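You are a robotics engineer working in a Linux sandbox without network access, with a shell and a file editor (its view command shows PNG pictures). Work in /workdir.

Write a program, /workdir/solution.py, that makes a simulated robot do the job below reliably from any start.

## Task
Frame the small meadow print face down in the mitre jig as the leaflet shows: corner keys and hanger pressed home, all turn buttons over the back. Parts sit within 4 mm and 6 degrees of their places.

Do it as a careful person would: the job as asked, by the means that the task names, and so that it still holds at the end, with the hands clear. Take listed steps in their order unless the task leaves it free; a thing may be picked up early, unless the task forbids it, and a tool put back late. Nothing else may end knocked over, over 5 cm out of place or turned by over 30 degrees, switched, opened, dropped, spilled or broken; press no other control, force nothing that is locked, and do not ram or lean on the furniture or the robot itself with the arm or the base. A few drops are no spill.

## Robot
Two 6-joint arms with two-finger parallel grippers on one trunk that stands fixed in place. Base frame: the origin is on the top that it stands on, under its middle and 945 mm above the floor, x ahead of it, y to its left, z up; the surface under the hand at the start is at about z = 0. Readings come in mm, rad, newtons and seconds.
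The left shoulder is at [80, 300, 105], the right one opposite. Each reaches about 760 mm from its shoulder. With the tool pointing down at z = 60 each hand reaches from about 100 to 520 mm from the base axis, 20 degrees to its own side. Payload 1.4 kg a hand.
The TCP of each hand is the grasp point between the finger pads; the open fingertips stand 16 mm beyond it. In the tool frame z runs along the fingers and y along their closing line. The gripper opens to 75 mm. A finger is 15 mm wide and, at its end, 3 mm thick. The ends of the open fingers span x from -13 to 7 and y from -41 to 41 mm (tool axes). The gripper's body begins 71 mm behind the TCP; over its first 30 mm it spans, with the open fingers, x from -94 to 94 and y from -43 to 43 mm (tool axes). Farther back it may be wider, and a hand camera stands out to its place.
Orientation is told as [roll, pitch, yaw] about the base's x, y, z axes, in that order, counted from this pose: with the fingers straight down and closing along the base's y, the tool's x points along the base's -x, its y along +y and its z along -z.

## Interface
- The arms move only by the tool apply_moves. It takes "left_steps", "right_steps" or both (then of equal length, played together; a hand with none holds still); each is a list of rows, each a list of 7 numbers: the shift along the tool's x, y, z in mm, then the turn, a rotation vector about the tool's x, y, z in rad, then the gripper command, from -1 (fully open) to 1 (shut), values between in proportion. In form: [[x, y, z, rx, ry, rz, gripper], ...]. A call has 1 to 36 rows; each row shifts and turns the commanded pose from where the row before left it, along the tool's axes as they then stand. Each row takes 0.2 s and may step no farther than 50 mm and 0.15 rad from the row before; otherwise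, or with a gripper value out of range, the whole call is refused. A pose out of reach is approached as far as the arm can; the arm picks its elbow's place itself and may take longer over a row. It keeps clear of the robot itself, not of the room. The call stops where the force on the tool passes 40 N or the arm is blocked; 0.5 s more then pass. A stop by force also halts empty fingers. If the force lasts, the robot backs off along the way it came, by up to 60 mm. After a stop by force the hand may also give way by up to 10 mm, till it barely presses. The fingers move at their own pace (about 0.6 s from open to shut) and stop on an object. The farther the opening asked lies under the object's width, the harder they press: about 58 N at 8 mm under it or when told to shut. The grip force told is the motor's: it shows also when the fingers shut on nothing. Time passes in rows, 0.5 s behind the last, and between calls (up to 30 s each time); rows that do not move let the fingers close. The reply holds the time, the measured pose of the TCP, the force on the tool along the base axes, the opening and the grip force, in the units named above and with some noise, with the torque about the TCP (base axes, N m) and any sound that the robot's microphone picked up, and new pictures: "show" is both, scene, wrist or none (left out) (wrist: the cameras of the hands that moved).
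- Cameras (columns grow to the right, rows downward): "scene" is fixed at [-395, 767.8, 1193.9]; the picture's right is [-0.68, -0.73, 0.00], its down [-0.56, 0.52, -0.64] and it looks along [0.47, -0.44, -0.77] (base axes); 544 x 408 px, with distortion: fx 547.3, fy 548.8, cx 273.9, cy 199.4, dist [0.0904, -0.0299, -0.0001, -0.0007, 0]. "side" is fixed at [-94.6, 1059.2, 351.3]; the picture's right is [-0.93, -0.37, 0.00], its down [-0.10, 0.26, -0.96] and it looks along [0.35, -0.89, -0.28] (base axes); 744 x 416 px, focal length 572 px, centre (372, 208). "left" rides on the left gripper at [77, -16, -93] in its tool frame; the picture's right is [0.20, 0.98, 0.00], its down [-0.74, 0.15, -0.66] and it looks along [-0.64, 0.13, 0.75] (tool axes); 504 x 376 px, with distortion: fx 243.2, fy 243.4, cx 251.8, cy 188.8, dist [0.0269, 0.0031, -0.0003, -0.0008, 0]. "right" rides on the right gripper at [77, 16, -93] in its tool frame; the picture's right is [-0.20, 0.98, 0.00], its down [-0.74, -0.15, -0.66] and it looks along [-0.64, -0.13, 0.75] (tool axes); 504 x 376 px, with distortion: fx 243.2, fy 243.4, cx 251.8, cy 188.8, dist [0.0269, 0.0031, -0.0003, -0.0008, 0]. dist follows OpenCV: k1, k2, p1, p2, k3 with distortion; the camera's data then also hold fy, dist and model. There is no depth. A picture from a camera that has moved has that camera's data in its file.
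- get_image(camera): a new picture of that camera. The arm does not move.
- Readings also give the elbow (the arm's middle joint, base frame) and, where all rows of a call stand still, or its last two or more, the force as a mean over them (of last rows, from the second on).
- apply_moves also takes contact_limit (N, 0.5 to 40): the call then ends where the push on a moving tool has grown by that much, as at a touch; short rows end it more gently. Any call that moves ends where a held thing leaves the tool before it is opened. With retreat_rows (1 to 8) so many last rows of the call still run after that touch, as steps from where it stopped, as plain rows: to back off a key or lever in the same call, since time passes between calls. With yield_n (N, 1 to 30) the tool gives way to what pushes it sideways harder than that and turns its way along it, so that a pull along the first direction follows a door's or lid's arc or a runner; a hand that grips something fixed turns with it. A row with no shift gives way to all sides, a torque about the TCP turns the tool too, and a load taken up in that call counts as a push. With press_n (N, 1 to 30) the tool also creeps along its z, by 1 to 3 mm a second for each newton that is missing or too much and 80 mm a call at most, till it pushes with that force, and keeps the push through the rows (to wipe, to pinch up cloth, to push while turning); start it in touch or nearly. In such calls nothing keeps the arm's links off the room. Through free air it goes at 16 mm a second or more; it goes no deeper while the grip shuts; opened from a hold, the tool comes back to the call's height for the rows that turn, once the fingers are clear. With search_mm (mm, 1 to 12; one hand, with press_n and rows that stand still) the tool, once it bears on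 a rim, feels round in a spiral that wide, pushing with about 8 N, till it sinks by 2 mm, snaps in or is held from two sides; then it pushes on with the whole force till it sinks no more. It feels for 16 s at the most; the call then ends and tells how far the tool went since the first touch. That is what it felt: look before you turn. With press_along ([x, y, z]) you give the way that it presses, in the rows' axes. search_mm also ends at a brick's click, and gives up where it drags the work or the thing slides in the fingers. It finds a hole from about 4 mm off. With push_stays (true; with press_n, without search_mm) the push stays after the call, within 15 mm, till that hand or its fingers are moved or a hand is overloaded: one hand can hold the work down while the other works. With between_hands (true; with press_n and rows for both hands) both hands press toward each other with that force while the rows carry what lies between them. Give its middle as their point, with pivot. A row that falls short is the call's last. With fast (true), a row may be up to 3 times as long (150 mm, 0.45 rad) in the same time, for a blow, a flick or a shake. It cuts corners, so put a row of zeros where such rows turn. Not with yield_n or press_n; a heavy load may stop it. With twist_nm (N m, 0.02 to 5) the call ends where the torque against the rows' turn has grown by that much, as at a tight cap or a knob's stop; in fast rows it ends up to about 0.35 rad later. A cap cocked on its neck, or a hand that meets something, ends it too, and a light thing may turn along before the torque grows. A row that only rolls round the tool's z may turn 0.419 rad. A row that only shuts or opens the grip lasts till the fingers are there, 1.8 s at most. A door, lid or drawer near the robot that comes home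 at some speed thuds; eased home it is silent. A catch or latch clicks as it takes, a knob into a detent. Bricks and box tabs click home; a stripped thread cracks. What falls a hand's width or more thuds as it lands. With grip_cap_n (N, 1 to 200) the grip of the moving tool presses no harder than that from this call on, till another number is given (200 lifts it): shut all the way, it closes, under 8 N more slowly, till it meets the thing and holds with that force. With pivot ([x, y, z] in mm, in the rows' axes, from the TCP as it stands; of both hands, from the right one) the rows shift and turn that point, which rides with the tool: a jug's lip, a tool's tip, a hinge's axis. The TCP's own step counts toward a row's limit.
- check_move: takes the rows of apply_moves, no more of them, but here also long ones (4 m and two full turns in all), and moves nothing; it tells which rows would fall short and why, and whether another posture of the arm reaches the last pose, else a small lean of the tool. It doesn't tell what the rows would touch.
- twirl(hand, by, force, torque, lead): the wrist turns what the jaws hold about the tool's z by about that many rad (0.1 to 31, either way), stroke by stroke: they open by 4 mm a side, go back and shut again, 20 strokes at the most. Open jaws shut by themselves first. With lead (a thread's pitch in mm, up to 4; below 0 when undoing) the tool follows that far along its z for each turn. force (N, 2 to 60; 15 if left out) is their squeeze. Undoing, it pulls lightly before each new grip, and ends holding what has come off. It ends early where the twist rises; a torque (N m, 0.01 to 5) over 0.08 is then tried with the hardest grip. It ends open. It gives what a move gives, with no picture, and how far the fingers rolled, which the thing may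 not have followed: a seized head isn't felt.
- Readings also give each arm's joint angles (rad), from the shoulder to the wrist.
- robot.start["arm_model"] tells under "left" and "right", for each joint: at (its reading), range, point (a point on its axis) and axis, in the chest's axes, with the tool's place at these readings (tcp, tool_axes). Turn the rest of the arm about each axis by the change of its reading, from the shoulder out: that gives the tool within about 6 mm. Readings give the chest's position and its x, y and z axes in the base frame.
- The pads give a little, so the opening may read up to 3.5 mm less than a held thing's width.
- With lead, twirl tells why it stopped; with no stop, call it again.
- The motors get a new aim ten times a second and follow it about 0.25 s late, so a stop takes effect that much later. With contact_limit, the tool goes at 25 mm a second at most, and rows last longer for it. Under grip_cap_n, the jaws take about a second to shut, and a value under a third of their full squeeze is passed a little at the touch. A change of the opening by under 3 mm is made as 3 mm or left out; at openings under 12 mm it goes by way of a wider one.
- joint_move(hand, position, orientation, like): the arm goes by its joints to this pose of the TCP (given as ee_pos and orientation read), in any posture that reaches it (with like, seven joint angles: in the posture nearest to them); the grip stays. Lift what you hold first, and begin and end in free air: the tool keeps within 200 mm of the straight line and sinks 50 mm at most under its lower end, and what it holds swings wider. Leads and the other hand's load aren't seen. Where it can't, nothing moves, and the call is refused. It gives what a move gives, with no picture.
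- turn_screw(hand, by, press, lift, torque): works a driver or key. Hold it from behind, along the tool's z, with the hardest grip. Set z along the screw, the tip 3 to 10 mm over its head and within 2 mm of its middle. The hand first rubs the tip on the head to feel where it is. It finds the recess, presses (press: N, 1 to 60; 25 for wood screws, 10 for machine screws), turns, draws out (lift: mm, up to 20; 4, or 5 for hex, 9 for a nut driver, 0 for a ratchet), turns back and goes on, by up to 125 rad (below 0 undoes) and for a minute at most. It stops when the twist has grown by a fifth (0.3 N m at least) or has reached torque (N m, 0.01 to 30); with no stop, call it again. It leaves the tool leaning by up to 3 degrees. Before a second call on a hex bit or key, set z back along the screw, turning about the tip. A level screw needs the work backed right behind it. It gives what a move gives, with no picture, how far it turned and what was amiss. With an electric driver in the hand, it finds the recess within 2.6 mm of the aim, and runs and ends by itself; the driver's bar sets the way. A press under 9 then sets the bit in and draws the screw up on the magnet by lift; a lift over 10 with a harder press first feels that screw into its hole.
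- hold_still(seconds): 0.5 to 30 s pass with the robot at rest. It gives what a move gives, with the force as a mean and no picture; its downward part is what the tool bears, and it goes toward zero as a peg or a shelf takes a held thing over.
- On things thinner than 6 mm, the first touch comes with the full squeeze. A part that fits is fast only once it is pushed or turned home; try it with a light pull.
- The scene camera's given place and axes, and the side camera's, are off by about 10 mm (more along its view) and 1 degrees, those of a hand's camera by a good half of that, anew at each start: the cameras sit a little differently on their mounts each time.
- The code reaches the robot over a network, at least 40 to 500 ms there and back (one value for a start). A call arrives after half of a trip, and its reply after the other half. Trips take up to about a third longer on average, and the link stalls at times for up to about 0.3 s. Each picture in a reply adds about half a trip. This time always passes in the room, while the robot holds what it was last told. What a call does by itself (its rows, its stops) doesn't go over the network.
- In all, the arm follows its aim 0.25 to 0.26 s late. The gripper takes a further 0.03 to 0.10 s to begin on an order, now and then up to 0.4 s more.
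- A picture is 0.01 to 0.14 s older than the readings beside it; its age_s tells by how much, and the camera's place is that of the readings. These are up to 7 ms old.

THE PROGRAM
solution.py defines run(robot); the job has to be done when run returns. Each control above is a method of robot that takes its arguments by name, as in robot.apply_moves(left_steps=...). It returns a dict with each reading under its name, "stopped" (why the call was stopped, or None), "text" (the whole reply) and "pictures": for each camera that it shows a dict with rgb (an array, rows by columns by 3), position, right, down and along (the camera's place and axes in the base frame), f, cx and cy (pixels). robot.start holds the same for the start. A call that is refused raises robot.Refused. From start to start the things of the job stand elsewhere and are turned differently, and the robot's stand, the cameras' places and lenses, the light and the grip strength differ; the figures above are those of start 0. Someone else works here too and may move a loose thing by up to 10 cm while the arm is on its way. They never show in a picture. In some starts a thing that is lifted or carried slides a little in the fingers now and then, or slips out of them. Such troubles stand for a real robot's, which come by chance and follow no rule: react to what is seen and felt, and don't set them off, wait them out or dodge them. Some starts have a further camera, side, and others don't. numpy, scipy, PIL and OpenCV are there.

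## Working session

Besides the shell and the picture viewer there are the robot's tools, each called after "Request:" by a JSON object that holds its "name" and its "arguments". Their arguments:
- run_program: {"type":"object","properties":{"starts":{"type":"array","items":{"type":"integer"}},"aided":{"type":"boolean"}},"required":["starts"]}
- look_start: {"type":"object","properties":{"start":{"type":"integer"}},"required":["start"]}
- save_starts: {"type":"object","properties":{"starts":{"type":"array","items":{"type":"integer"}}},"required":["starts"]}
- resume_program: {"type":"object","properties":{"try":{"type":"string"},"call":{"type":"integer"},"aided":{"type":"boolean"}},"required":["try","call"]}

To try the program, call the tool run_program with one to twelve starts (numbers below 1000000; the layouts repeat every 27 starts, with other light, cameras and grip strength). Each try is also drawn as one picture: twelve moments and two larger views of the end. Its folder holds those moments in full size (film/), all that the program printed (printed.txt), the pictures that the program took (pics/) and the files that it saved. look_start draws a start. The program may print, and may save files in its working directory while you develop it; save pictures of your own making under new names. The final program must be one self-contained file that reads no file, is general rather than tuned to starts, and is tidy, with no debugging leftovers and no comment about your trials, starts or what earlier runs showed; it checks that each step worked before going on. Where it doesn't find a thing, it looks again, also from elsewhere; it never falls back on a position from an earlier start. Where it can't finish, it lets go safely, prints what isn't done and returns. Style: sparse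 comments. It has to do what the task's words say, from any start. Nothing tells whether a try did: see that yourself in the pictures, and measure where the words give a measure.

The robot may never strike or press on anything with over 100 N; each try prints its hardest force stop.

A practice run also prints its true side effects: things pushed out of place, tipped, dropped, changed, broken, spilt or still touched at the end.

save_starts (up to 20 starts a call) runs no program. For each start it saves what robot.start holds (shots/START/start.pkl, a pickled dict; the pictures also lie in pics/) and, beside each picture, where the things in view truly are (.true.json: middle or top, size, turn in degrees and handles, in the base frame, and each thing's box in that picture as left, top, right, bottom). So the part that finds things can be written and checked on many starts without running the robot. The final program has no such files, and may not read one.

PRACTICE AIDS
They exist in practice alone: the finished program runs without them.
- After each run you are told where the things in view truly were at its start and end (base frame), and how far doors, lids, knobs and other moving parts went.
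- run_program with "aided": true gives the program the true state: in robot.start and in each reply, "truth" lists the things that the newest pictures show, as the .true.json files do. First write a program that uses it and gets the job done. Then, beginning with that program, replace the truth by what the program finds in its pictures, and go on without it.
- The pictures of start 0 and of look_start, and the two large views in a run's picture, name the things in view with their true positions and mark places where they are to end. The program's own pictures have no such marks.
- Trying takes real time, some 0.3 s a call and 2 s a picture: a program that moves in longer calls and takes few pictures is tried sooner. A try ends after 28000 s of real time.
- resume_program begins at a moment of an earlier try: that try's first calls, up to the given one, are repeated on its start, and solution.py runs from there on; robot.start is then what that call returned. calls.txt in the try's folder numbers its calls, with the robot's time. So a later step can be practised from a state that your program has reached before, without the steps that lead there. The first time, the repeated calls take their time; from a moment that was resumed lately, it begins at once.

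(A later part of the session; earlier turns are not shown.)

```bash
cd /workdir && cat src/f_job.py src/g_things.py
```

```text
# ---------------------------------------------------------------- the job

class Station:
    """The robot, the jig and what stands around them."""

    def __init__(self, robot):
        self.robot, self.reply, self.calibrated = robot, robot.start, False
        self.random = np.random.default_rng(0)
        self.left, self.right = Arm(self, 'left'), Arm(self, 'right')
        self.arms = self.left, self.right
        room = np.eye(4)
        self.obstacles = {'bench': box(room, -300, 900, -1200, 1200, -100, 0), 'wall': box(room, 640, 900, -1200, 1200, 0, 900),
                          'leaflet': box(room, 430, 640, -330, 380, 0, 150), 'unseen': box(room, 230, 640, -700, 700, 0, 135)}

    def call(self, name, **arguments):
        reply = getattr(self.robot, name)(**arguments)
        if 'left_ee_pos' in reply:
            self.reply = reply
            for arm in self.arms:
                arm.update(reply)
        return reply

    def look(self, arm):
        return arm.look()

    def spot_jig(self, pic):
        """The jig's fit in a picture, starting from its arrow on the blue plate."""
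        best = None
        for blob in pic.blobs('yellow', 120):
            P = pic.on_level(blob, JIG_LEVEL + PLATE_TOP)
            middle = P.mean(0)
            around = pic.read('blue', middle + np.array(ring(circle(45), 0)))
            if (around > .5).sum() < 9:
                continue
            for yaw in range(0, 360, 20):
                T = flat(middle[0], middle[1], JIG_LEVEL, yaw)
                probes = app(T, ring([(22, 0), (3, 18), (3, -18), (-22, 0), (-12, 20), (-12, -20), (22, 17), (22, -17)], PLATE_TOP))
                if np.nansum((pic.read('yellow', probes) - .5) * np.repeat([1, -1], 4)) > 2.4:
                    fit = Fit([pic], JIG, T, [20, 20, 25, 6, 6, 10], (25, 16, 10, 6, 3, 2))
                    best = fit if best is None or fit.count > best.count else best
        return best if best and best.share > .6 and best.count > 150 else None

    def find_jig(self):
        for arm in self.arms:
            arm.lift(50)
        for arm in self.arms:
            arm.park()
        for y, arm in itertools.product((60, -60, 180), self.arms):
            fit = self.spot_jig(arm.view((300, y * arm.side, 0), 360, -60 * arm.side, 15))
            if fit:
                return flat(*fit.T[:2, 3], JIG_LEVEL, yaw_of(fit.T))
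        raise Failed('the jig was not found')

    def set_jig(self, J):
        self.jig = J
        self.obstacles['jig'] = box(J, -108, 108, -135, 135, -JIG_LEVEL, 0)
        self.obstacles['plate'] = box(J, -58, 58, -84, 84, 0, PLATE_TOP)
        for a, b in itertools.product((1, -1), repeat=2):
            self.obstacles[f'side block {a} {b}'] = box(J, a * 90, a * 104, b * 70, b * 129, 0, 10)
            self.obstacles[f'end block {a} {b}'] = box(J, a * 45, a * 104, b * 115, b * 129, 0, 10)
        self.obstacles['leaflet'] = box(J @ shift(135, 0, -JIG_LEVEL) @ turn(y=27), 0, 200, -225, 225, 0, 320)

    def calibration_poses(self, arm, count):
        """Well spread views of the jig."""
        poses = []
        for _ in range(3000):
            heading, tilt, roll, distance = self.random.uniform((-115, -15, -25, 185), (115, 50, 25, 260))
            T = arm.viewpoint(self.jig[:3, 3], distance, arm.heading_to(self.jig[:3, 3]) + heading, tilt, roll)
            if margin(arm.joints(T)) > .1 and arm.room(T) > 25:
                poses.append(T)
            if len(poses) == 150:
                break
        Q = np.array([arm.joints(T) for T in poses]) * [3, 2, 2, 1.5, 1.5, 1]
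        chosen = [int(norm(Q - Q.mean(0), axis=1).argmin())]
        while len(chosen) < count:
            chosen.append(int(norm(Q[:, None] - Q[chosen], axis=2).min(1).argmax()))
        return [poses[i] for i in sorted(chosen, key=lambda i: Q[i, 5])]

    def calibrate(self):
        """Learns where each camera sits and how each arm's readings err, from views of the jig."""
        rough = self.find_jig()
        self.set_jig(rough)
        self.obstacles['unseen'] = box(np.eye(4), 230, 640, -700, rough[1, 3] - 160, 0, 135)
        self.obstacles['low'] = box(np.eye(4), 0, 640, -700, 750, 0, 30)
        views, x = [], np.zeros(63)
        for arm in self.arms:
            arm.other.park()
            shots = []
            for i, T in enumerate(self.calibration_poses(arm, 9)):
                arm.gap = (OPEN, 45)[i % 2]
                arm.travel(T)
                shots.append((arm.look(), arm.q, arm.way))
            arm.mount, share = fit_mount([s[0] for s in shots], arm.side)
            for pic, q, way in shots:
                pic = Picture(pic.data, arm.mount, pic.opening, arm.cal.pose(q, way) @ arm.mount)
                fit = self.spot_jig(pic)
                if fit:
                    views.append((arm.side, q, way, arm.mount @ inv(pic.T) @ fit.T))
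            if share < .5 or sum(v[0] == arm.side for v in views) < 5:
                raise Failed(f'the {arm.name} camera could not be calibrated')
            for _ in range(2):
                x, cals, J = fit_calibration(views, rough, x)
            self.left.cal, self.right.cal = cals[1], cals[-1]
            self.set_jig(J)
            arm.gap = OPEN
            arm.park()
        self.calibrated = True


# ---------------------------------------------------------------- finding the loose parts

class Kind:
    """A sort of part: its looks, its extent, and how it can be gripped."""

    def __init__(self, name, shape, extent, balls, width=0., grasps=(), turns=(0,)):
        self.name, self.shape, self.extent, self.balls = name, shape, extent, balls
        self.width, self.grasps, self.turns = width, grasps, turns


class Thing:
    def __init__(self, kind, T, score=0.):
        self.kind, self.T, self.score, self.placed = kind, T, score, False

    def box(self):
        return box(self.T, *self.kind.extent)

    def distance(self, p):
        return box_gaps(np.array([[*p, 0]]), [self.box()])[0]


def grasp(x, y, z, heading, pitch):
    """Tool pose on a part, with the fingers' lowest corner at height z."""
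    return downward((x, y, z + 5.7 * abs(np.sin(rad(pitch)))), heading, pitch) @ shift(z=-TIP)


def moulding_kind(name):
    half = LENGTHS[name] / 2
    balls = np.vstack([beads([(14 - half, 0, 11), (half - 14, 0, 11)], 15, 14), beads([(3 - half, -12, 11), (half - 3, -12, 11)], 5, 60)])
    grasps = [(abs(x) / 20 + (pitch / 14) ** 2, grasp(x, -3, 10.5, heading, pitch))
              for x in (0, 22, -22, 40, -40) for heading in (0, 180) for pitch in (0, 12, 25, 40, -10)]
    return Kind(name, MOULDINGS[name], (-half, half, -15, 15, 0, DEPTH), balls, 24., grasps)


def edge_grasp(name, x, y, direction):
    """Tool pose that pinches a sheet at this point of its edge, the fingers pointing this way in its plane."""
    return flat(x, y, THICKNESS[name] / 2, direction) @ pose(R=np.array([[0., 0, 1], [-1, 0, 0], [0, -1, 0]])) @ shift(z=BITE - TIP)


def sheet_kind(name):
    w, h = SHEET
    outline = ring(rect(-w, w, -h, h, 6), 1)
    balls = np.vstack([beads(outline + outline[:1], 8, 20), beads([(0, -45, 1), (0, 45, 1)], 8, 50)])
    grasps = [(abs(y + 35) / 40 + abs(pitch) / 15, edge_grasp(name, w, y, 180 + pitch)) for y in (-65, -35, -22) for pitch in (0, 12, 22, 30, 38)]
    return Kind(name, SHEETS[name], (-w, w, -h, h, 0, THICKNESS[name]), balls, THICKNESS[name], grasps)


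BITE = 17.
KINDS = {name: moulding_kind(name) for name in LENGTHS} | {name: sheet_kind(name) for name in THICKNESS}
KINDS['key'] = Kind('key', KEY, (-10, 10, -6, 6, 0, 16), beads([(-5, 0, 7), (5, 0, 7)], 7, 10), 20.,
                    [(abs(pitch) / 10, grasp(0, 0, 8, heading, pitch)) for heading in (90, -90) for pitch in (0, 10, 22, 35, -10)],
                    (0, 180))
KINDS['hanger'] = Kind('hanger', HANGER, (-9, 28, -9, 9, 0, 9), beads([(0, 0, 7), (20, 0, 7)], 8, 10), 18.,
                       [((pitch / 12) ** 2 + abs(wrap(heading, 180)) / 30, grasp(0, 0, 1, heading, pitch))
                        for heading in (0, 180, 15, -15, 165, -165) for pitch in (0, 10, 20, 30, -10)])


def lying(T, level):
    return flat(T[0, 3], T[1, 3], level, yaw_of(T))


def spot_mouldings(pics, level=0., cell=2.5):
    """Mouldings in these pictures: a match of their footprints in a view from above, then of their outlines."""
    X, Y = np.meshgrid(np.arange(-40, 660, cell), np.arange(-720, 880, cell), indexing='ij')
    total, count = np.zeros(X.shape), np.zeros(X.shape)
    for pic in pics:
        seen = np.minimum(*[pic.read('solid', np.stack([X, Y, X * 0 + level + z], -1)) for z in (3, 18)])
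        weight = ~np.isnan(seen) / (1 + (np.hypot(X - pic.T[0, 3], Y - pic.T[1, 3]) / 200) ** 4)
        total, count = total + weight * np.nan_to_num(seen - .5), count + weight
    top = (total / (count + .01)).astype(np.float32)
    u, v = np.meshgrid(*[np.arange(-56, 57) * cell] * 2, indexing='ij')
    guesses = []
    for name, length in LENGTHS.items():
        scores = []
        for yaw in rad(np.arange(0, 180, 4)):
            along, across = abs(u * np.cos(yaw) + v * np.sin(yaw)) - length / 2, abs(v * np.cos(yaw) - u * np.sin(yaw))
            parts = (along < -20) & (across < 9), (along < -20) & (across > 18) & (across < 26), (along > 0) & (along < 18) & (across < 12)
            kernel = sum(w * part / part.sum() for w, part in zip((1.2, -.5, -.3), parts))
            scores.append(cv2.filter2D(top, -1, kernel.astype(np.float32), borderType=cv2.BORDER_CONSTANT))
        best, yaws = np.max(scores, 0), np.argmax(scores, 0) * 4.
        for i, j in np.argwhere((best > .42) & (best == cv2.dilate(best, np.ones((9, 9))))):
            guesses.append((best[i, j], KINDS[name], flat(X[i, j], Y[i, j], level, yaws[i, j])))
    found = []
    for _, kind, T in sorted(guesses, key=lambda g: -g[0])[:24]:
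        if any(thing.distance(T[:3, 3]) < 3 for thing in found):
            continue
        others = [(thing.kind.shape, thing.T) for thing in found]
        near = sorted((pic for pic in pics if pic.pixels(app(T, [(x, 0, 10) for x in (-80, -40, 0, 40, 80)]))[1].sum() > 1),
                      key=lambda pic: norm(pic.T[:3, 3] - T[:3, 3]))[:3]
        fit = max((Fit(near, kind.shape.among(S, others), S, [10, 5, 1, .5, .5, 4], (10, 6, 4, 2))
                   for S in (T @ shift(y=3), T @ turn(z=180) @ shift(y=3))), key=lambda fit: fit.share)
        fit = best_fit(near, kind.shape.among(fit.T, others), [fit.T @ shift(x) for x in (0, 6, -6)], [5, 2, 1, .5, .5, 1], good=.7)
        beyond = app(fit.T, [[(a * (kind.extent[1] + 6), -6, z) for z in (2, 11, 20)] for a in (1, -1)])
        if fit.share > .5 and fit.count > 60 and np.any([pic.read('solid', beyond) < .2 for pic in pics], (0, 2)).all():
            found.append(Thing(kind, lying(fit.T, level), fit.share * fit.count ** .5))
    return found


def spot_small(pic, level=0., near=None, kinds=('key', 'hanger')):
    """Keys and hangers in a picture, by the silhouettes of its brass-coloured patches."""
    found = []
    for blob in pic.blobs('brass', 35):
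        middle = pic.on_level(blob.mean(0), level + 7)
        distance = norm(middle - pic.T[:3, 3])
        if distance > 430 or not 100 < len(blob) * (distance / pic.f[0]) ** 2 < 900 or (near is not None and norm(middle - near) > 130):
            continue
        r = int(30 * pic.f[0] / distance)
        uv = (blob.mean(0).round() + np.stack(np.meshgrid(*[np.arange(-r, r + 1, 1 + r // 25)] * 2), -1)).reshape(-1, 2)
        uv = uv[(uv >= 0).all(1) & (uv < pic.size).all(1)]
        uv = uv[grab(pic.hidden, uv) < .5]
        D, brass = pic.ray(uv), grab(pic.maps['brass'], uv)
        guesses = []
        for kind in map(KINDS.get, kinds):
            for yaw in range(0, 360 // len(kind.turns), 12):
                T = flat(middle[0], middle[1], level, yaw) @ shift(-np.mean(kind.extent[:2]) * .7)
                inside = kind.shape.seen_material(inv(pic.T) @ T, D) != 'none'
                guesses.append((np.minimum(inside, brass).sum() / np.maximum(inside, brass).sum(), kind, T))
        fits = [(Fit([pic], kind.shape, T, [4, 4, .5, .5, .5, 12], (5, 3, 2, 2)), kind)
                for overlap, kind, T in sorted(guesses, key=lambda g: -g[0])[:5] if overlap > .5]
        if fits:
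            fit, kind = max(fits, key=lambda f: f[0].share)
            if fit.share > .6 and fit.count > 14:
                found.append(Thing(kind, lying(fit.T, level), fit.share * fit.count ** .5))
    return found


def rack_shape(names):
    shape = Shape().join(HOLDER)
    for name in set(names) - {'glazing'}:
        shape.join(SHEETS[name], in_rack(name))
    return shape


def spot_rack(pic, names):
    """Fit of the rack with these sheets in it, from the best match of its brown parts."""
    shape, best, guesses = rack_shape(names), None, []
    for blob in sorted(pic.blobs('solid', 350), key=len, reverse=True):
        guess = pic.on_level(blob.mean(0), 35)
        if 200 < guess[0] < 640 and all(norm(guess - other) > 110 for other in guesses):
            guesses.append(guess)
    for guess in guesses[:2]:
        middle, r = pic.pixels(np.array([[*guess[:2], 50.]]))[0][0], int(190 * pic.f[0] / norm(pic.T[:3, 3] - guess))
        uv = (middle + np.stack(np.meshgrid(*[np.arange(-r, r, max(3, r // 22))] * 2), -1)).reshape(-1, 2)
        uv = uv[(uv >= 0).all(1) & (uv < pic.size).all(1)]
        uv = uv[grab(pic.hidden, uv) < .5] if len(uv) else uv
        if len(uv) < 200:
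            continue
        D, brown = pic.ray(uv), grab(pic.maps['solid'], uv)

        def score(v):
            seen = shape.seen_material(inv(pic.T) @ flat(v[0], v[1], 0, v[2]), D)
            return np.where((seen == 'holder') | (seen == 'back'), brown - .45, -.2 * brown * (seen != 'none')).sum()

        starts = [np.array([guess[0] + x, guess[1] + y, yaw]) for x in (-50, 0, 50) for y in range(-90, 91, 18) for yaw in (-30, -15, 0, 15, 30)]
        for v in sorted(starts, key=score)[-3:]:
            for step in 16, 8, 8, 4, 4, 2:
                v = max((v + np.array(d) * [1.5, .7, .5] * step for d in itertools.product((0, -1, 1), repeat=3)), key=score)
            fit = Fit([pic], shape, flat(v[0], v[1], 0, v[2]), [6, 6, 2, .4, .4, 3], (9, 6, 4, 3, 2))
            best = fit if best is None or fit.count * fit.share > best.count * best.share else best
    return best if best and best.share > .55 and best.count > 150 else None
```

```bash
cd /workdir && cat src/h_handling.py src/i_frame.py
```

```text
# ---------------------------------------------------------------- picking and placing

class Lost(Failed):
    """A part is not where it was."""


class Handler(Station):
    """Keeps track of the loose parts and carries them."""

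    def __init__(self, robot):
        super().__init__(robot)
        self.things, self.rack, self.racked, self.floor = [], None, {}, PLATE_TOP

    def put(self, thing, T):
        thing.T = T
        self.obstacles[thing] = thing.box()
        if thing not in self.things:
            self.things.append(thing)

    def forget(self, thing):
        self.things.remove(thing)
        del self.obstacles[thing]

    def named(self, *names):
        return [thing for thing in self.things if thing.kind.name in names]

    def scene(self, thing, T):
        """The thing's shape at T among whatever may hide it."""
        held = [arm.load for arm in self.arms]
        others = [(t.kind.shape, t.T) for t in self.things if t is not thing and t not in held and t.distance(T[:3, 3]) < 170]
        return thing.kind.shape.among(T, others + [(JIG, self.jig)] * bool(norm(T[:2, 3] - self.jig[:2, 3]) < 200))

    def level_at(self, p):
        x, y, _ = abs(app(inv(self.jig), p))
        return JIG_LEVEL + self.floor if x < 58 and y < 84 else JIG_LEVEL if x < 108 and y < 135 else 0.

    def spot(self, pics, names):
        """Adds the parts of these sorts that are new in the pictures."""
        if names[0] in LENGTHS:
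            found = spot_mouldings(pics)
        else:
            found = [t for t in spot_small(pics[-1]) if box_gaps(np.array([[*t.T[:3, 3], 0]]), [self.obstacles['leaflet']])[0] > 0]
        for thing in found:
            rivals = [other for other in self.things if other.distance(thing.T[:3, 3]) < 9]
            if -20 < thing.T[0, 3] < 600 and all(not other.placed and other.score < thing.score for other in rivals):
                for other in rivals:
                    self.forget(other)
                self.put(thing, thing.T)

    def find_rack(self):
        self.racked = self.racked or {name: Thing(KINDS[name], None) for name in THICKNESS}
        for y, heading in (-350, 0), (-250, 15), (-450, -10), (-350, 25), (-350, -25), (-150, 0), (-550, 0):
            fit = spot_rack(self.right.view(np.array([420., self.jig[1, 3] + y, 40]), 340, heading, 15, 15), self.racked)
            if fit:
                return self.set_rack(lying(fit.T, 0))
        raise Failed('the sheets were not found')

    def set_rack(self, T):
        self.rack = T
        self.obstacles.pop('unseen', None)
        self.obstacles['holder'] = box(T, -60, 60, -95, 95, 0, 26)
        for name, thing in self.racked.items():
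            self.put(thing, T @ in_rack(name))

    def vantages(self, arm, cells):
        """Poses from which this arm's camera looks at the bench, each with how well it shows each cell."""
        pic, found = Picture(arm.picture.data, arm.mount, OPEN), []
        for _ in range(700):
            x, y, heading, tilt, roll, distance = self.random.uniform((80, -150, -115, -15, -35, 270), (480, 680, 115, 40, 35, 370))
            target = np.array([x, y * arm.side, 0])
            T = arm.viewpoint(target, distance, arm.heading_to(target) + heading, tilt, roll)
            q = arm.joints(T)
            if margin(q) > .05 and T[2, 3] > 150 and arm.clearance(q, OPEN, other=False) > 25:
                pic.T = T @ arm.mount
                rays = cells - pic.T[:3, 3]
                seen = pic.pixels(cells)[1] & ~covered(rays, moved(pose(-pic.T[:3, 3]), arm.balls(q)[-14:]))
                if self.racked:
                    M, half = box(self.rack, -90, 90, -82, 78, 0, 134)
                    seen &= cast(np.c_[np.vstack([np.eye(3), -np.eye(3)]), -np.tile(half, 2)] @ M, pic.T[:3, 3], rays) > 1
                found.append((arm, T, seen * ramp(norm(rays, axis=1), 470, 380) * ramp(-rays[:, 2] / norm(rays, axis=1), .55, .75)))
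        return found

    def search(self, wanted, near, spread=230.):
        """Looks over the bench, first around a place, till the wanted number of each sort is known."""
        cells = np.array([(x, y, 10.) for x in range(20, 620, 25) for y in range(-640, 760, 25)])
        cells = cells[(abs(app(inv(self.jig), cells)[:, :2] - [400, 0]) > [270, 220]).any(1)]
        weight = np.exp(-.5 * (norm((cells - near)[:, :2], axis=1) / spread) ** 2) + .01
        pics, vantages = [], []
        while any(len(self.named(name)) < n for name, n in wanted.items()):
            if len(pics) == 20:
                raise Failed('not found: ' + ', '.join(name for name, n in wanted.items() if len(self.named(name)) < n))
            vantages = vantages or [v for arm in self.arms for v in self.vantages(arm, cells)]
            arm, T, seen = vantages.pop(int(np.argmax([v[2] @ weight for v in vantages])))
            arm.gap = OPEN
            arm.travel(T)
            pics.append(self.look(arm))
            weight *= 1 - .85 * seen
            self.spot(pics[-6:], list(wanted))

    def look(self, arm):
        """A picture; if the jig is in it, it corrects the arm's idea of where it is."""
        pic = arm.look()
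        if self.calibrated and norm(pic.T[:3, 3] - self.jig[:3, 3]) < 330:
            for holder in self.arms:
                if holder.load:
                    holder.load.T = holder.T @ holder.hold
            others = [(t.kind.shape, t.T) for t in self.things if t.distance(self.jig[:3, 3]) < 170]
            fit = Fit([pic], JIG.among(self.jig, others), self.jig, [.7, .7, .5, .1, .1, .12], (5, 3, 2, 2))
            say('anchor', fit.share, fit.count, tw(inv(self.jig) @ fit.T))
            if fit.share > .6 and fit.count > 50:
                arm.fix = self.jig @ inv(fit.T) @ arm.fix
                pic.T = arm.T @ arm.mount
        return pic

    def refit(self, thing, pics, slack=(5, 5, 1.2, .5, .5, 5)):
        starts = [thing.T @ shift(x) for x in (0, -4, 4, -9, 9)]
        fit = best_fit(pics, self.scene(thing, thing.T), starts, slack, (10, 7, 5, 3, 2))
        say('refit', fit.share, fit.count, tw(inv(thing.T) @ fit.T))
        return fit.T if fit.share > .55 and fit.count > 14 else None

    def grips(self, arm, thing, T, among=None):
        """Cost of each grasp by which this arm can take or leave the thing at T."""
        costs, ground = {}, ('low', 'bench', 'plate', 'jig', *(t for t in self.named(*THICKNESS) if t.placed))
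        for i in range(len(thing.kind.grasps)) if among is None else among:
            cost, G = thing.kind.grasps[i]
            q = arm.joints(T @ G)
            spare = min(margin(q), margin(arm.joints(shift(z=22) @ T @ G)))
            if spare > .02:
                room = arm.clearance(q, thing.kind.width + 12, (thing, *ground), False)
                if room > 1:
                    costs[i] = cost + .15 / min(spare, .3) + 6 / min(room, 8)
        return costs

    def rests(self, thing, on_plate):
        """Free places to change the grip at: on the jig's centre plate, or on the bench beside the jig."""
        if not on_plate:
            side = np.sign(thing.T[1, 3] - self.jig[1, 3])
            places = [flat(x, side * y, -JIG_LEVEL, yaw) for x in (-60, 10) for y in (200, 270, 340) for yaw in range(0, 360, 20)]
        elif thing.kind.name in LENGTHS:
            places = [flat(0, y, PLATE_TOP, yaw) for y in (0, 12, 24, 38, -24) for yaw in range(0, 360, 15)]
        else:
            places = [flat(x, y, self.floor, yaw) for x, y in ((0, 55), (0, -55), (-30, -45), (-30, 45)) for yaw in range(0, 360, 30)]
        skip = thing, 'low', 'bench', *('plate', 'jig', *self.named(*THICKNESS)) * on_plate
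        boxes = [b for name, b in self.obstacles.items() if name not in skip]
        return [self.jig @ T for T in places if box_gaps(moved(self.jig @ T, thing.kind.balls), boxes).min() > (4 if on_plate else 15)]

    def plan(self, thing, goal):
        """Cost, arm, grasp and end of the first carry on the best way to the goal, and whether it is the last."""
        starts = {arm: self.grips(arm, thing, thing.T) for arm in self.arms}
        goals = [goal @ turn(z=a) for a in thing.kind.turns]
        ways = [(starts[arm][i] + cost, arm, i, T, True) for arm in self.arms for T in goals
                for i, cost in self.grips(arm, thing, T, starts[arm]).items()]
        ends = [(arm, self.grips(arm, thing, T)) for arm in self.arms for T in goals]
        for on_plate in True, False:
            if min([np.inf] + [way[0] for way in ways]) < (12 if on_plate else 25):
                break
            for T in self.rests(thing, on_plate):
                firsts = [(starts[arm][i] + cost, arm, i) for arm in self.arms for i, cost in self.grips(arm, thing, T, starts[arm]).items()]
                seconds = firsts and [costs[i] + cost for arm, costs in ends for i, cost in self.grips(arm, thing, T, costs).items()]
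                ways += [(7 + cost + min(seconds), arm, i, T, False) for cost, arm, i in firsts if seconds]
        return min(ways, key=lambda way: way[0]) if ways else (np.inf, None, None, None, False)

    def pick(self, arm, thing, G):
        """Looks again from close by and grips; False if the thing lies elsewhere now."""
        kind = thing.kind
        arm.gap = OPEN
        arm.travel(arm.above(thing.T @ G, 60))
        for height in (16,) if kind.name in LENGTHS else (20, 16):
            T = self.refit(thing, [self.look(arm)])
            if T is None:
                raise Lost(f'the {kind.name} is gone')
            distance, angle = apart(T, thing.T)
            self.put(thing, lying(T, (T[2, 3] + self.level_at(T[:3, 3])) / 2))
            if distance > 9 or angle > 12:
                return False
            goal = thing.T @ G
            arm.gap = kind.width + 15
            arm.move(shift(z=height) @ goal)
        arm.settle(shift(z=16) @ goal, 1.5, 3, 1.5, tries=4)
        arm.move(goal)
        arm.settle(goal, 1, 1, 1.5, tries=4)
        if apart(arm.T, goal)[0] < 3.5:
            hold = inv(arm.T) @ thing.T
            arm.fingers(0)
            say('grip', arm.opening, tw(inv(goal) @ arm.T))
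            if -4.5 < arm.opening - kind.width < 2:
                arm.load, arm.hold = thing, squared(hold, G)
                arm.lift(65)
                return True
            arm.fingers(kind.width + 15)
        arm.lift(60)
        raise Lost(f'the {kind.name} was missed')

    def check_hold(self, arm):
        """Measures how the load sits in the fingers; gives the picture."""
        thing = arm.load
        if arm.opening < thing.kind.width - 5:
            raise Slipped(f'the {thing.kind.name} slipped out')
        pic = self.look(arm)
        T, hand = arm.T @ arm.hold, inv(arm.hold)
        pads = T @ flat(*app(hand, (0, 0, TIP - 4)), yaw_of(hand @ turn(z=90)) + 90)
        spins = (0, 12, -12, 24, -24, 36, -36) if thing.kind.name == 'hanger' else (0,)
        spin = 5 if len(spins) > 1 else .2
        shape = Shape().join(thing.kind.shape, inv(pads) @ T)
        starts = [T @ turn(z=a) @ inv(T) @ pads @ shift(x) for x in (0, -3, 3) for a in spins]
        fit = best_fit([pic], shape, starts, [2, .2, .8, .2, .6, spin], good=.9)
        if fit.share < .75:
            starts = [pads @ shift(x) @ turn(y=a) for a in (0, -10, 10, -20, 20) for x in (0, -6, 6, -12, 12)]
            slid = best_fit([pic], shape, starts, [5, .2, 4, .2, 8, spin], (16, 11, 7, 5, 3, 2))
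            fit = slid if slid.share > fit.share + .08 else fit
        say('hold', fit.share, fit.count, tw(inv(pads) @ fit.T))
        if fit.share > .5:
            arm.hold = inv(arm.T) @ fit.T @ inv(pads) @ T
        return pic

    def let_go(self, arm, T):
        thing = arm.load
        arm.fingers(thing.kind.width + 11)
        arm.load = None
        self.put(thing, T)

    def bear(self, arm, T, across=None, **tolerances):
        """Takes the load straight to this pose, closely if a tolerance is given; gives its offset from it."""
        arm.move(T @ inv(arm.hold), 8)
        if across:
            arm.settle(T @ inv(arm.hold), across, point=arm.hold[:3, 3], **tolerances)
        return self.offset(arm, T)

    def offset(self, arm, T):
        error = inv(T) @ arm.T @ arm.hold
        say('offset', tw(error), arm.force)
        return error[:3, 3]

    def stand_back(self, arm, thing):
        """Rises from a thing that was let go, and looks from two sides how it lies."""
        arm.lift(25)
        arm.gap = OPEN
        arm.lift(35)
        pics, middle = [self.look(arm)], thing.T[:3, 3]
        heading = yaw_of(arm.T @ pose(R=DOWN))
        heading += 75 * np.sign(wrap(arm.heading_to(middle) - heading))
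        pics.append(arm.view(middle, 150 + thing.kind.extent[1] / 2, heading, 10))
        T = self.refit(thing, pics, (3, 3, 3, 3, 3, 3))
        if T is None:
            raise Lost(f'the {thing.kind.name} is not where it was put')
        self.put(thing, T)

    def set_down(self, arm, goal):
        thing = arm.load
        self.bear(arm, shift(z=7) @ goal, 1.5, height=3, angle=1.5, tries=3)
        self.bear(arm, shift(z=-1.5) @ goal)
        self.let_go(arm, lying(arm.T @ arm.hold, goal[2, 3]))
        arm.lift(40)

    def bring(self, name, count, goal, fit_in):
        """Carries one of so many parts of a sort over its goal, where fit_in sets it in and tells whether that worked."""
        near = goal[:3, 3]
        for _ in range(10):
            self.search({name: count}, near, 90)
            ways = [(self.plan(thing, goal), thing) for thing in self.named(name) if not thing.placed]
            (cost, arm, i, T, last), thing = min(ways, key=lambda way: way[0][0])
            if arm is None:
                raise Failed(f'no way was found to carry the {name}')
            say('plan', name, thing.T[:3, 3], cost, arm.name, i, T[:3, 3], yaw_of(T), last)
            try:
                if self.pick(arm, thing, thing.kind.grasps[i][1]):
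                    arm.travel(arm.above(T @ inv(arm.hold), 45))
                    pic = self.check_hold(arm)
                    if not last:
                        self.set_down(arm, T)
                    elif fit_in(arm, T, pic):
                        thing.placed = True
                        return thing
            except (Lost, Slipped) as trouble:
                say('TROUBLE', trouble)
                near = (thing.T if isinstance(trouble, Lost) else arm.T)[:3, 3]
                arm.load = None
                self.forget(thing)
        raise Failed(f'the {name} could not be fitted')


def squared(hold, G):
    """How a thing sits once the pads have centred and aligned it: only the shifts and the turn in their plane remain."""
    v = untwist(hold @ G)
    return twist(v * [1, 0, 1, 0, 1, 0]) @ inv(G)


# ---------------------------------------------------------------- the frame

class Joiner(Handler):
    """Lays the mouldings and keys their corners."""

    def lay_moulding(self, arm, goal, pic):
        thing = arm.load
        for offset, across in ((0, -6, 28), 1.5), ((0, -6, 15), None), ((0, -.6, 14), 1.), ((0, 0, 9), .6):
            self.bear(arm, goal @ pose(offset), across, height=2, angle=.6, tries=5)
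        tool = goal @ inv(arm.hold)
        for radius, height in (3, 8), (6, 2), (10, 4), (10, 7):
            arm.wiggle(shift(z=-5) @ tool, radius, 3, shift(z=height) @ tool)
            if self.offset(arm, goal)[2] < .8:
                break
        self.let_go(arm, goal)
        self.stand_back(arm, thing)
        ends = [(x, 0, 0) for x in thing.kind.extent[:2]]
        return (abs(app(inv(goal) @ thing.T, ends) - ends) < [2, 1.6, 2.3]).all()

    def enter(self, arm, goal, height):
        """Lowers the load from this height into a close fit; tells whether it went in."""
        self.bear(arm, shift(z=height + 3) @ goal, .4, height=1, angle=1)
        tool = shift(z=-3) @ goal @ inv(arm.hold)
        arm.move(tool, 4)
        for radius in 2.5, 4:
            if self.offset(arm, goal)[2] < height - 2.2:
                break
            arm.wiggle(shift(z=-1) @ tool, radius)
        if height - 5 < self.offset(arm, goal)[2] < height - 1.5:
            arm.push(16)
        return self.offset(arm, goal)[2] < height - 3.5

    def press_home(self, arm, top):
        """Pushes on a point with the shut fingertips; tells whether something snapped."""
        tool = pose(top + [0, 0, 4], arm.T[:3, :3]) @ shift(z=-TIP)
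        arm.move(shift(z=14) @ tool)
        arm.fingers(0)
        arm.move(tool)
        arm.settle(tool, 1, 2, 2, tries=5)
        snapped = arm.push(30)
        arm.move(shift(z=14) @ tool)
        return snapped

    def press_key(self, arm, goal, pic):
        thing = arm.load
        for _ in range(3):
            corner = goal @ shift(z=-16)
            slot = Fit([pic], KEY_SLOT.among(corner, [(KEY, arm.T @ arm.hold)]), corner, [1, 1, .2, 0, 0, 1], (5, 3, 2, 2))
            say('slot', slot.share, slot.count, tw(inv(corner) @ slot.T))
            goal = lying(slot.T, goal[2, 3]) if slot.share > .5 else goal
            if self.enter(arm, goal, 6):
                break
            arm.lift(35)
            pic = self.check_hold(arm)
        else:
            raise Failed('a key does not enter its slot')
        home = shift(z=-8) @ goal
        self.let_go(arm, home)
        if self.press_home(arm, app(home, (0, 0, 17))):
            return True
        self.stand_back(arm, thing)
        say('key', tw(inv(home) @ thing.T))
        return apart(home, thing.T)[0] < 1.8

    def lay_mouldings(self):
        self.search({'short': 2, 'long': 2}, self.jig[:3, 3] + [0, 330, 0])
        for name, slot in SIDES.values():
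            self.bring(name, 2, self.jig @ slot, self.lay_moulding)

    def set_keys(self):
        self.find_rack()
        self.search({'key': 4, 'hanger': 1}, self.jig[:3, 3] + [-40, -300, 0])
        for corner in CORNERS:
            self.bring('key', 4, self.jig @ corner @ shift(z=16), self.press_key)
```

```bash
cd /workdir && cat src/j_sheets.py src/k_finish.py src/z_dev.py; cat dev/full.py; cat build.sh
```

```text
# ---------------------------------------------------------------- the sheets

class Stacker(Joiner):
    """The right hand draws each sheet from the rack and passes it to the left, which lays it in like a lid."""

    def draw(self, name):
        """Takes a sheet out of the rack; gives the grasp."""
        arm, thing = self.right, self.racked[name]
        for attempt in range(6):
            costs = self.grips(arm, thing, thing.T)
            costs = {i: cost for i, cost in costs.items() if margin(arm.joints(shift(z=50) @ thing.T @ thing.kind.grasps[i][1])) > .02}
            if not costs:
                raise Failed(f'the {name} is out of reach')
            G = thing.kind.grasps[min(costs, key=costs.get)][1]
            say('draw', name, min(costs, key=costs.get), costs)
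            arm.gap = OPEN
            arm.travel(shift(z=50) @ thing.T @ G)
            starts = [thing.T @ shift(z=z) for z in (0, -4, 4)]
            fit = best_fit([self.look(arm)], self.scene(thing, thing.T), starts, [.5, .7, 2, .5, 1, .2], (8, 6, 4, 3, 2), .75)
            say('racked', fit.share, fit.count, tw(inv(thing.T) @ fit.T))
            if fit.share > .55:
                self.put(thing, fit.T)
            elif attempt % 2 == 0:
                self.find_rack()
                continue
            goal = thing.T @ G
            arm.gap = 26
            arm.move(shift(z=20) @ goal)
            arm.settle(shift(z=20) @ goal, 1.5, 3, 1.5, tries=4)
            arm.move(goal, 8)
            arm.settle(goal, 1, 1, 1.5, tries=4)
            if apart(arm.T, goal)[0] < 4:
                hold = inv(arm.T) @ thing.T
                arm.fingers(0)
                say('grip', arm.opening, tw(inv(goal) @ arm.T))
                if self.pinches(arm, thing):
                    arm.load, arm.hold = thing, squared(hold, G)
                    del self.racked[name], self.obstacles[thing]
                    arm.move(shift(z=35) @ goal, 8)
                    arm.move(self.clear_of_rack(thing) @ inv(arm.hold), 15)
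                    return
                arm.fingers(26)
            arm.move(shift(z=50) @ goal)
            self.find_rack()
        raise Failed(f'the {name} could not be taken')

    def clear_of_rack(self, thing):
        """The nearest pose in a drawn sheet's own plane at which it is clear of the others."""
        arm, rack = self.right, [box(self.rack, -89, 89, -95, 95, 0, 133)]
        middle = self.rack @ pose(app(inv(self.rack), thing.T[:3, 3]))
        for back, up, pitch in sorted(itertools.product(range(0, 241, 40), (50, 100, 155, 185), (0, 12, 24, 36)), key=sum):
            T = middle @ shift(-back, 0, up) @ turn(y=-pitch) @ inv(middle) @ thing.T
            if box_gaps(moved(T, thing.kind.balls), rack).min() > 12 and \
                    min(map(margin, arm.line(T @ inv(arm.hold)))) > .02 and arm.room(T @ inv(arm.hold)) > 12:
                return T
        return shift(z=15) @ arm.T @ arm.hold

    def pinches(self, arm, thing):
        return .4 < arm.opening < thing.kind.width + 1.5

    def hand_over(self, G):
        giver, taker = self.right, self.left
        thing, options = giver.load, []
        for _ in range(600):
            x, y, z, yaw, pitch, roll = self.random.uniform((280, -150, 200, -80, 0, 25), (380, 100, 280, -20, 40, 60))
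            S = flat(x, y, z, yaw) @ turn(roll, pitch) @ pose(R=in_rack('back')[:3, :3])
            qs = [arm.joints(T @ shift(z=back)) for arm, T in ((giver, S @ inv(giver.hold)), (taker, S @ G)) for back in (0, -45)]
            if min(map(margin, qs)) > .15:
                room = min(giver.clearance(qs[0], other=False), taker.clearance(qs[2], 30, other=False),
                           ball_gap(giver.balls(qs[0], loaded=False), taker.balls(qs[2], 30)) + 10)
                options.append((min(room, 25) + 20 * min(min(map(margin, qs)), .35) - abs(y - self.jig[1, 3]) / 100, S))
        S = max(options, key=lambda option: option[0])[1]
        say('handover', max(o[0] for o in options), S[:3, 3])
        giver.travel(S @ inv(giver.hold))
        goal = giver.T @ giver.hold @ G
        taker.gap = 30
        taker.travel(goal @ shift(z=-50))
        taker.move(goal, 10)
        taker.settle(goal, 1, 1, 1, tries=5)
        hold = inv(taker.T) @ giver.T @ giver.hold
        taker.fingers(0)
        say('taken', taker.opening, giver.opening, tw(inv(goal) @ taker.T), taker.force, giver.force)
        if not self.pinches(taker, thing):
            raise Failed(f'the {thing.kind.name} was not handed over')
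        giver.fingers(30)
        giver.load, taker.load, taker.hold = None, thing, squared(hold, G)
        giver.move(giver.T @ shift(z=-45))

    def hinged(self, level, angle, gap=0., height=0.):
        """Pose of a sheet that leans with its right edge on this level, so far from the rebate's wall."""
        return self.jig @ shift(0, gap - 90.5, level + height) @ turn(x=angle) @ shift(y=SHEET[1])

    def measure_sheet(self, pic):
        """Learns from the right hand's picture how the sheet sits in the left hand; tells whether it was seen."""
        arm = self.left
        if not self.pinches(arm, arm.load):
            raise Slipped(f'the {arm.load.kind.name} slipped out')
        T = arm.T @ arm.hold
        starts = [T @ shift(x, y) for y in (0, -4, 4) for x in (0, -4, 4)]
        fit = best_fit([pic], self.scene(arm.load, T), starts, [3, 3, 1.5, .7, .7, 1], (8, 6, 4, 3, 2), .92)
        say('sheet', fit.share, fit.count, tw(inv(T) @ fit.T))
        if fit.share > .5:
            arm.hold = inv(arm.T) @ fit.T
        return fit.share > .5

    def lower_edge(self, level):
        """Sets the sheet's right edge down inside the rebate."""
        arm, corners = self.left, [(x, -SHEET[1], 0) for x in (-SHEET[0], SHEET[0])]
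        arm.travel(self.hinged(DEPTH, 22, 8, 24) @ inv(arm.hold))
        self.measure_sheet(self.right.view(app(self.jig, (0, -50, 40)), 205, 95, 10))
        for _ in range(5):
            arm.move(self.hinged(DEPTH, 20, 6, 7) @ inv(arm.hold), 8)
            self.measure_sheet(self.look(self.right))
            for z, height in (DEPTH + 3, 2), (DEPTH - 3, 1.2), (level, 2):
                arm.settle(self.hinged(z, 20, 6) @ inv(arm.hold), .7, height, .7, app(arm.hold, np.mean(corners, 0)), 4)
                say('settled', app(inv(self.jig) @ arm.T @ arm.hold, corners).ravel())
            seen = self.measure_sheet(self.look(self.right))
            x, y, z = app(inv(self.jig) @ arm.T @ arm.hold, corners).T
            say('edge', x, y, z, arm.force)
            if seen and abs(x.mean()) < 1.5 and z.max() < max(level + 2, DEPTH - 4):
                return y.mean() + 90.5
        raise Failed(f'the {arm.load.kind.name} does not enter the frame')

    def slide_off(self, level, distance):
        """Opens, slides the sheet this far to the wall, lowers it on the steepening lower finger and draws that away."""
        arm, gap = self.left, 30.
        G, rest = inv(arm.hold), shift(0, SHEET[1], arm.load.kind.width / 2 - gap / 2)
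        bite = SHEET[1] - app(G, (0, 0, TIP))[1] + 2
        arm.fingers(gap)
        arm.load = None
        first, poses = (inv(self.jig) @ self.hinged(level, 20) @ rest)[2, 3], []
        for t in np.linspace(0, 1, 16)[1:]:
            z = first + ramp(t, .2, 1) * (DEPTH + 5 + bite * np.sin(rad(50)) - first)
            y = np.sqrt((2 * SHEET[1]) ** 2 - (z - level) ** 2) - 93.5 + (distance + 3) * ramp(t, .2, 0)
            poses.append(self.jig @ shift(0, y, z) @ turn(x=20 + 30 * ramp(t, .2, 1)) @ inv(rest) @ G)
        arm.follow([arm.joints(T) for T in poses])
        say('ramp', bite, tw(inv(poses[-1]) @ arm.T), app(inv(self.jig) @ arm.T, [(0, 15, 16), (0, -15, 16)]).ravel())
        arm.move(shift(y=bite * .65 + 15) @ poses[-1], 4)
        arm.move(shift(0, 55, 50) @ poses[-1])

    def post(self, pic):
        """Fit of the post on the back, taken to lie flush in the frame."""
        starts = [self.jig @ shift(POST_AT + x, y, DEPTH) for x in (0, 5, -5) for y in (0, 5, -5)]
        fit = best_fit([pic], POST, starts, [5, 5, 0, 0, 0, 0], (8, 5, 3, 2))
        say('post', fit.share, fit.count, tw(inv(starts[0]) @ fit.T))
        return fit.T if fit.share > .6 else None

    def lies_flat(self, name, pic):
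        """A sheet that is in leaves the rebate's edges bare; the back, as brown as they, is judged by its post."""
        if name == 'back':
            T = self.post(pic)
            return T is not None and abs(app(inv(self.jig) @ T, (-POST_AT, 0, 0))[:2]).max() < 2.6
        edges = [(x, 90.5, 21) for x in range(-56, 57, 8)] + [(x, y, DEPTH) for x in (-66.2, 66.2) for y in range(-80, 81, 10)]
        bare = pic.read('solid', app(self.jig, edges))
        say('bare', (bare < .15).sum(), (bare >= .15).sum(), np.sort(bare)[:6])
        return (bare < .15).sum() < 3 and (bare >= .15).sum() > 20

    def rub(self, name, level, radius):
        """Drags a sheet round with the shut fingertips, so that it drops off the rim."""
        at = app(self.jig, (0, 76, level) if name == 'mount' else (-15, 0, level + THICKNESS[name]))
        tools = [(arm, grasp(*at, arm.heading_to(at), pitch)) for pitch in (0, 15, 30) for arm in self.arms]
        arm, tool = next((arm, T) for arm, T in tools if min(margin(arm.joints(shift(z=z) @ T)) for z in (0, 50)) > .08)
        arm.gap = 0
        arm.travel(shift(z=50) @ tool)
        arm.move(shift(z=-4) @ tool, 8)
        arm.wiggle(shift(z=-6) @ tool, radius)
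        say('rubbed', tw(inv(tool) @ arm.T), arm.force)
        arm.move(shift(z=50) @ tool)

    def seat(self, name, level):
        pic = self.look(self.right)
        for radius, heading in (10, 80), (14, 60), (20, 95):
            if self.lies_flat(name, pic):
                return
            self.rub(name, level, radius)
            pic = self.right.view(app(self.jig, (0, 0, DEPTH)), 220, heading, 10, 25)
        if not self.lies_flat(name, pic):
            raise Failed(f'the {name} does not lie flat in the frame')

    def lay_sheet(self, name, level):
        self.draw(name)
        self.hand_over(edge_grasp(name, 24, SHEET[1], -82))
        checkpoint(self, 'handed ' + name)
        self.lay_in(name, level)

    def lay_in(self, name, level):
        thing = self.left.load
        self.slide_off(level, self.lower_edge(level))
        self.put(thing, self.jig @ shift(z=level))
        thing.placed = True
        self.seat(name, level)
        self.floor = level + THICKNESS[name]

    def lay_sheets(self):
        level = LIP
        for name, thickness in THICKNESS.items():
            if name in self.racked:
                self.lay_sheet(name, level)
            elif self.left.load and self.left.load.kind.name == name: self.lay_in(name, level)  # DEV
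            level += thickness


# ---------------------------------------------------------------- buttons and hanger

class Framer(Stacker):
    """Closes the back and mounts the hanger."""

    def find_button(self, pic, pivot, expected):
        """A button's pivot and its angle from the moulding, or None if the picture does not show it."""
        starts = [pivot @ turn(z=a) for a in sorted(range(0, 111, 15), key=lambda a: abs(a - expected))]
        fit = best_fit([pic], BUTTON, starts, [1, 1, .3, 0, 0, 12], (5, 3, 2, 2))
        say('button', fit.share, fit.count, tw(inv(pivot) @ fit.T))
        if fit.share > .6 and fit.count > 15:
            angle = yaw_of(inv(pivot) @ fit.T)
            return fit.T @ turn(z=-angle), angle

    def sweep(self, pivot, angle):
        """The arm and the grip on a button's tab that turn it farthest towards square, with the angle reached."""
        options, angles = [], np.linspace(angle, 90, 13)
        for arm, heading, pitch in itertools.product(self.arms, (0, 180), (0, 12, -12, 25)):
            G = grasp(14, 0, 4, heading, pitch)
            spare = np.minimum.accumulate([min(margin(arm.joints(shift(z=z) @ pivot @ turn(z=a) @ G)) for z in (0, 35)) for a in angles])
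            n = (spare > .05).sum()
            if n > 3:
                options.append((n - abs(pitch) / 20 + min(spare[n - 1], .3), arm, G, angles[n - 1]))
        if not options:
            raise Failed('a turn button is out of reach')
        return max(options, key=lambda option: option[0])[1:]

    def turn_button(self, pivot):
        angle, seen = 0., False
        for _ in range(6):
            arm, G, end = self.sweep(pivot, angle)
            arm.gap = OPEN
            arm.travel(shift(z=32) @ pivot @ turn(z=angle) @ G)
            found = self.find_button(self.look(arm), pivot, angle) or self.find_button(arm.view(pivot[:3, 3], 150), pivot, angle)
            if not found:
                continue
            (at, now), expected = found, angle
            angle = now
            if abs(angle - 90) < 4:
                return
            if abs(angle - expected) > 8 or apart(arm.T, shift(z=32) @ pivot @ turn(z=angle) @ G)[0] > 12:
                continue
            tool = at @ turn(z=angle) @ G
            arm.gap = 16
            arm.move(shift(z=13) @ tool)
            arm.settle(shift(z=13) @ tool, 1.5, 3, 1.5, tries=3)
            arm.move(tool, 5)
            arm.settle(tool, 1, 1, 1.5, tries=4)
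            arm.fingers(0)
            say('tab', arm.name, arm.opening, angle, end, tw(inv(tool) @ arm.T), arm.force)
            if 1 < arm.opening < 5:
                arm.follow([arm.joints(at @ turn(z=a) @ G) for a in np.linspace(angle, end, int(abs(end - angle) / 5) + 2)], False)
                arm.settle(at @ turn(z=end) @ G, 2, 2, 1.2, tries=3)
                say('turned', arm.opening, tw(inv(at @ turn(z=end) @ G) @ arm.T), arm.force)
                angle = end
            arm.fingers(16)
            arm.move(shift(z=32) @ at @ turn(z=angle) @ G)
        raise Failed('a turn button could not be turned')

    def turn_buttons(self):
        for name, slot in SIDES.values():
            for x in PIVOTS[name]:
                self.turn_button(self.jig @ slot @ shift(x, 2, DEPTH))

    def press_hanger(self, arm, goal, pic):
        thing = arm.load
        for _ in range(4):
            T = self.post(pic)
            if T is not None:
                goal = pose(T[:3, 3], goal[:3, :3])
            if self.enter(arm, goal, 6):
                break
            arm.lift(35)
            pic = self.check_hold(arm)
        else:
            raise Failed('the hanger does not go onto its post')
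        self.let_go(arm, goal)
        tool = arm.T
        self.stand_back(arm, thing)
        say('hanger', tw(inv(goal) @ thing.T))
        if apart(goal, thing.T)[0] > 4 or abs(yaw_of(inv(self.jig) @ thing.T)) > 3:
            return False
        arm.travel(shift(z=45) @ tool)
        snapped = self.press_home(arm, app(thing.T, (0, 0, 9)))
        self.stand_back(arm, thing)
        say('hanger', snapped, tw(inv(goal) @ thing.T))
        if snapped and abs(yaw_of(inv(self.jig) @ thing.T)) > 6:
            raise Failed('the hanger sits askew')
        return snapped

    def mount_hanger(self):
        self.bring('hanger', 1, self.jig @ shift(POST_AT, 0, DEPTH), self.press_hanger)

    def withdraw(self, arm):
        """Sets down whatever the hand still holds and takes the hand away."""
        if arm.load:
            drop = next(d for d in range(0, 700, 3) if arm.room(shift(z=-d) @ arm.T, skip=('low', 'unseen')) < 0)
            arm.move(shift(z=-drop) @ arm.T)
            arm.fingers(arm.load.kind.width + 20)
            arm.load = None
        if arm.clearance(arm.q, other=False) < 5:
            arm.move(arm.T @ shift(z=-45))
        arm.park()


def run(robot):
    job = Framer(robot)
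    steps = {'finding the jig': job.calibrate, 'mouldings': job.lay_mouldings, 'corner keys': job.set_keys,
             'sheets': job.lay_sheets, 'turn buttons': job.turn_buttons, 'hanger': job.mount_hanger}
    try:
        for name in list(steps):
            steps[name]()
            del steps[name]
        print('The print is framed.')
    except (Failed, robot.Refused) as trouble:
        print(f'Stopped, because {trouble}. Not done: {", ".join(steps)}.')
    for arm in job.arms:
        try:
            job.withdraw(arm)
        except (Failed, robot.Refused) as trouble:
            print(f'The {arm.name} hand could not be taken away: {trouble}.')
# ---------------------------------------------------------------- development harness
import pickle, glob, os, io, traceback, time as _time
np.set_printoptions(precision=2, suppress=True, linewidth=170)
_log = open('log.txt', 'w', buffering=1)
_S = dict(calls=0, pics=0, job=None)
def say(*a): print(f"[{_S['calls']} p{_S['pics']}]", *[round(x, 2) if isinstance(x, float) else x for x in a], file=_log)
def tw(T): return untwist(T) * [1, 1, 1, 57.3, 57.3, 57.3]
class _Proxy:
    def __init__(s, r): s.r = r; s.start = r.start; s.Refused = r.Refused
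    def __getattr__(s, n):
        f = getattr(s.r, n)
        def g(**k):
            _S['calls'] += 1
            try: r = f(**k)
            except s.Refused as e:
                say('REFUSED', n, e); raise
            odd = {a: b for a, b in r.items() if b and not any(w in a for w in ('ee_pos', 'orientation', 'force', 'torque', 'opening', 'joint', 'elbow', 'chest', 'text', 'time', 'pictures', 'truth'))}
            if odd: say('ODD', n, {a: b for a, b in k.items() if 'steps' not in a}, str(odd)[:400])
            return r
        return g
_look = Arm.look
def _logged_look(self):
    pic = _look(self); _S['pics'] += 1
    if _S['pics'] > _S.get('most', 999): raise RuntimeError('too many pictures')
    d = dict(pic.data); d['rgb'] = cv2.imencode('.png', d['rgb'])[1]
    with open('pics.pkl', 'ab') as f: pickle.dump((_S['pics'], self.side, d, pic.mount, pic.opening, pic.T, self.q, self.way), f)
    return pic
Arm.look = _logged_look
class _Keep:
    def __init__(s, data): s.data = data
class _P(pickle.Pickler):
    def persistent_id(s, o):
        if isinstance(o, _Proxy): return 'robot'
        if isinstance(o, type) and globals().get(o.__name__) is o and o.__module__ == _P.__module__: return o.__name__
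        if isinstance(o, Kind): return ('kind', o.name)
def checkpoint(job, name):
    job.call('hold_still', seconds=.5)
    for a in job.arms: a.picture = _Keep(a.picture.data)
    with open(f"ck_{job.reply['time']:.1f}.pkl", 'wb') as f: _P(f).dump((job, _S['calls']))
    say('CHECKPOINT', name, 't', job.reply['time'])
def restore(robot):
    for p in sorted(glob.glob("/workdir/runs/*/ck_*.pkl"))[::-1]:
        if abs(float(p.split('ck_')[1][:-4]) - robot.start['time']) > 2.5: continue
        u = pickle.Unpickler(open(p, 'rb')); u.persistent_load = lambda k: robot if k == 'robot' else KINDS[k[1]] if isinstance(k, tuple) else globals().get(k)
        job, n = u.load()
        if 'left_ee_pos' not in robot.start or norm(np.array(job.reply['left_ee_pos']) - robot.start['left_ee_pos']) + norm(np.array(job.reply['right_ee_pos']) - robot.start['right_ee_pos']) < 2:
            _S['calls'] = n; say('restored', p); return job
    raise RuntimeError('no checkpoint at %s' % robot.start['time'])
def dev_run(robot, cls, body):
    robot = _Proxy(robot); t = _time.time(); c = _time.process_time()
    job = restore(robot) if robot.start['time'] > 0 else cls(robot)
    _S['job'] = job
    try: body(job)
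    except Exception:
        say(traceback.format_exc()); print(traceback.format_exc().strip().split(chr(10))[-1][-100:])
    say('END real', _time.time() - t, 'cpu', _time.process_time() - c)
def body(job):
    _S['most'] = _S['pics'] + 260
    steps = ['calibrate', 'lay_mouldings', 'set_keys', 'lay_sheets', 'turn_buttons', 'mount_hanger']
    job.done = getattr(job, 'done', [])
    try:
        for name in steps:
            if name in job.done: continue
            getattr(job, name)(); job.done.append(name); checkpoint(job, name)
        print('DONE')
    finally:
        say('leaving'); say(traceback.format_exc())
        for arm in job.arms: job.withdraw(arm)
def run(robot): dev_run(robot, Framer, body)
#!/bin/bash
# build.sh [experiment]
cd /workdir
if [ -n "$1" ]; then cat src/[a-y]_*.py src/z_dev.py "$1" > solution.py; else cat src/[a-y]_*.py > solution.py; fi
python -m py_compile solution.py && wc -l solution.py
```

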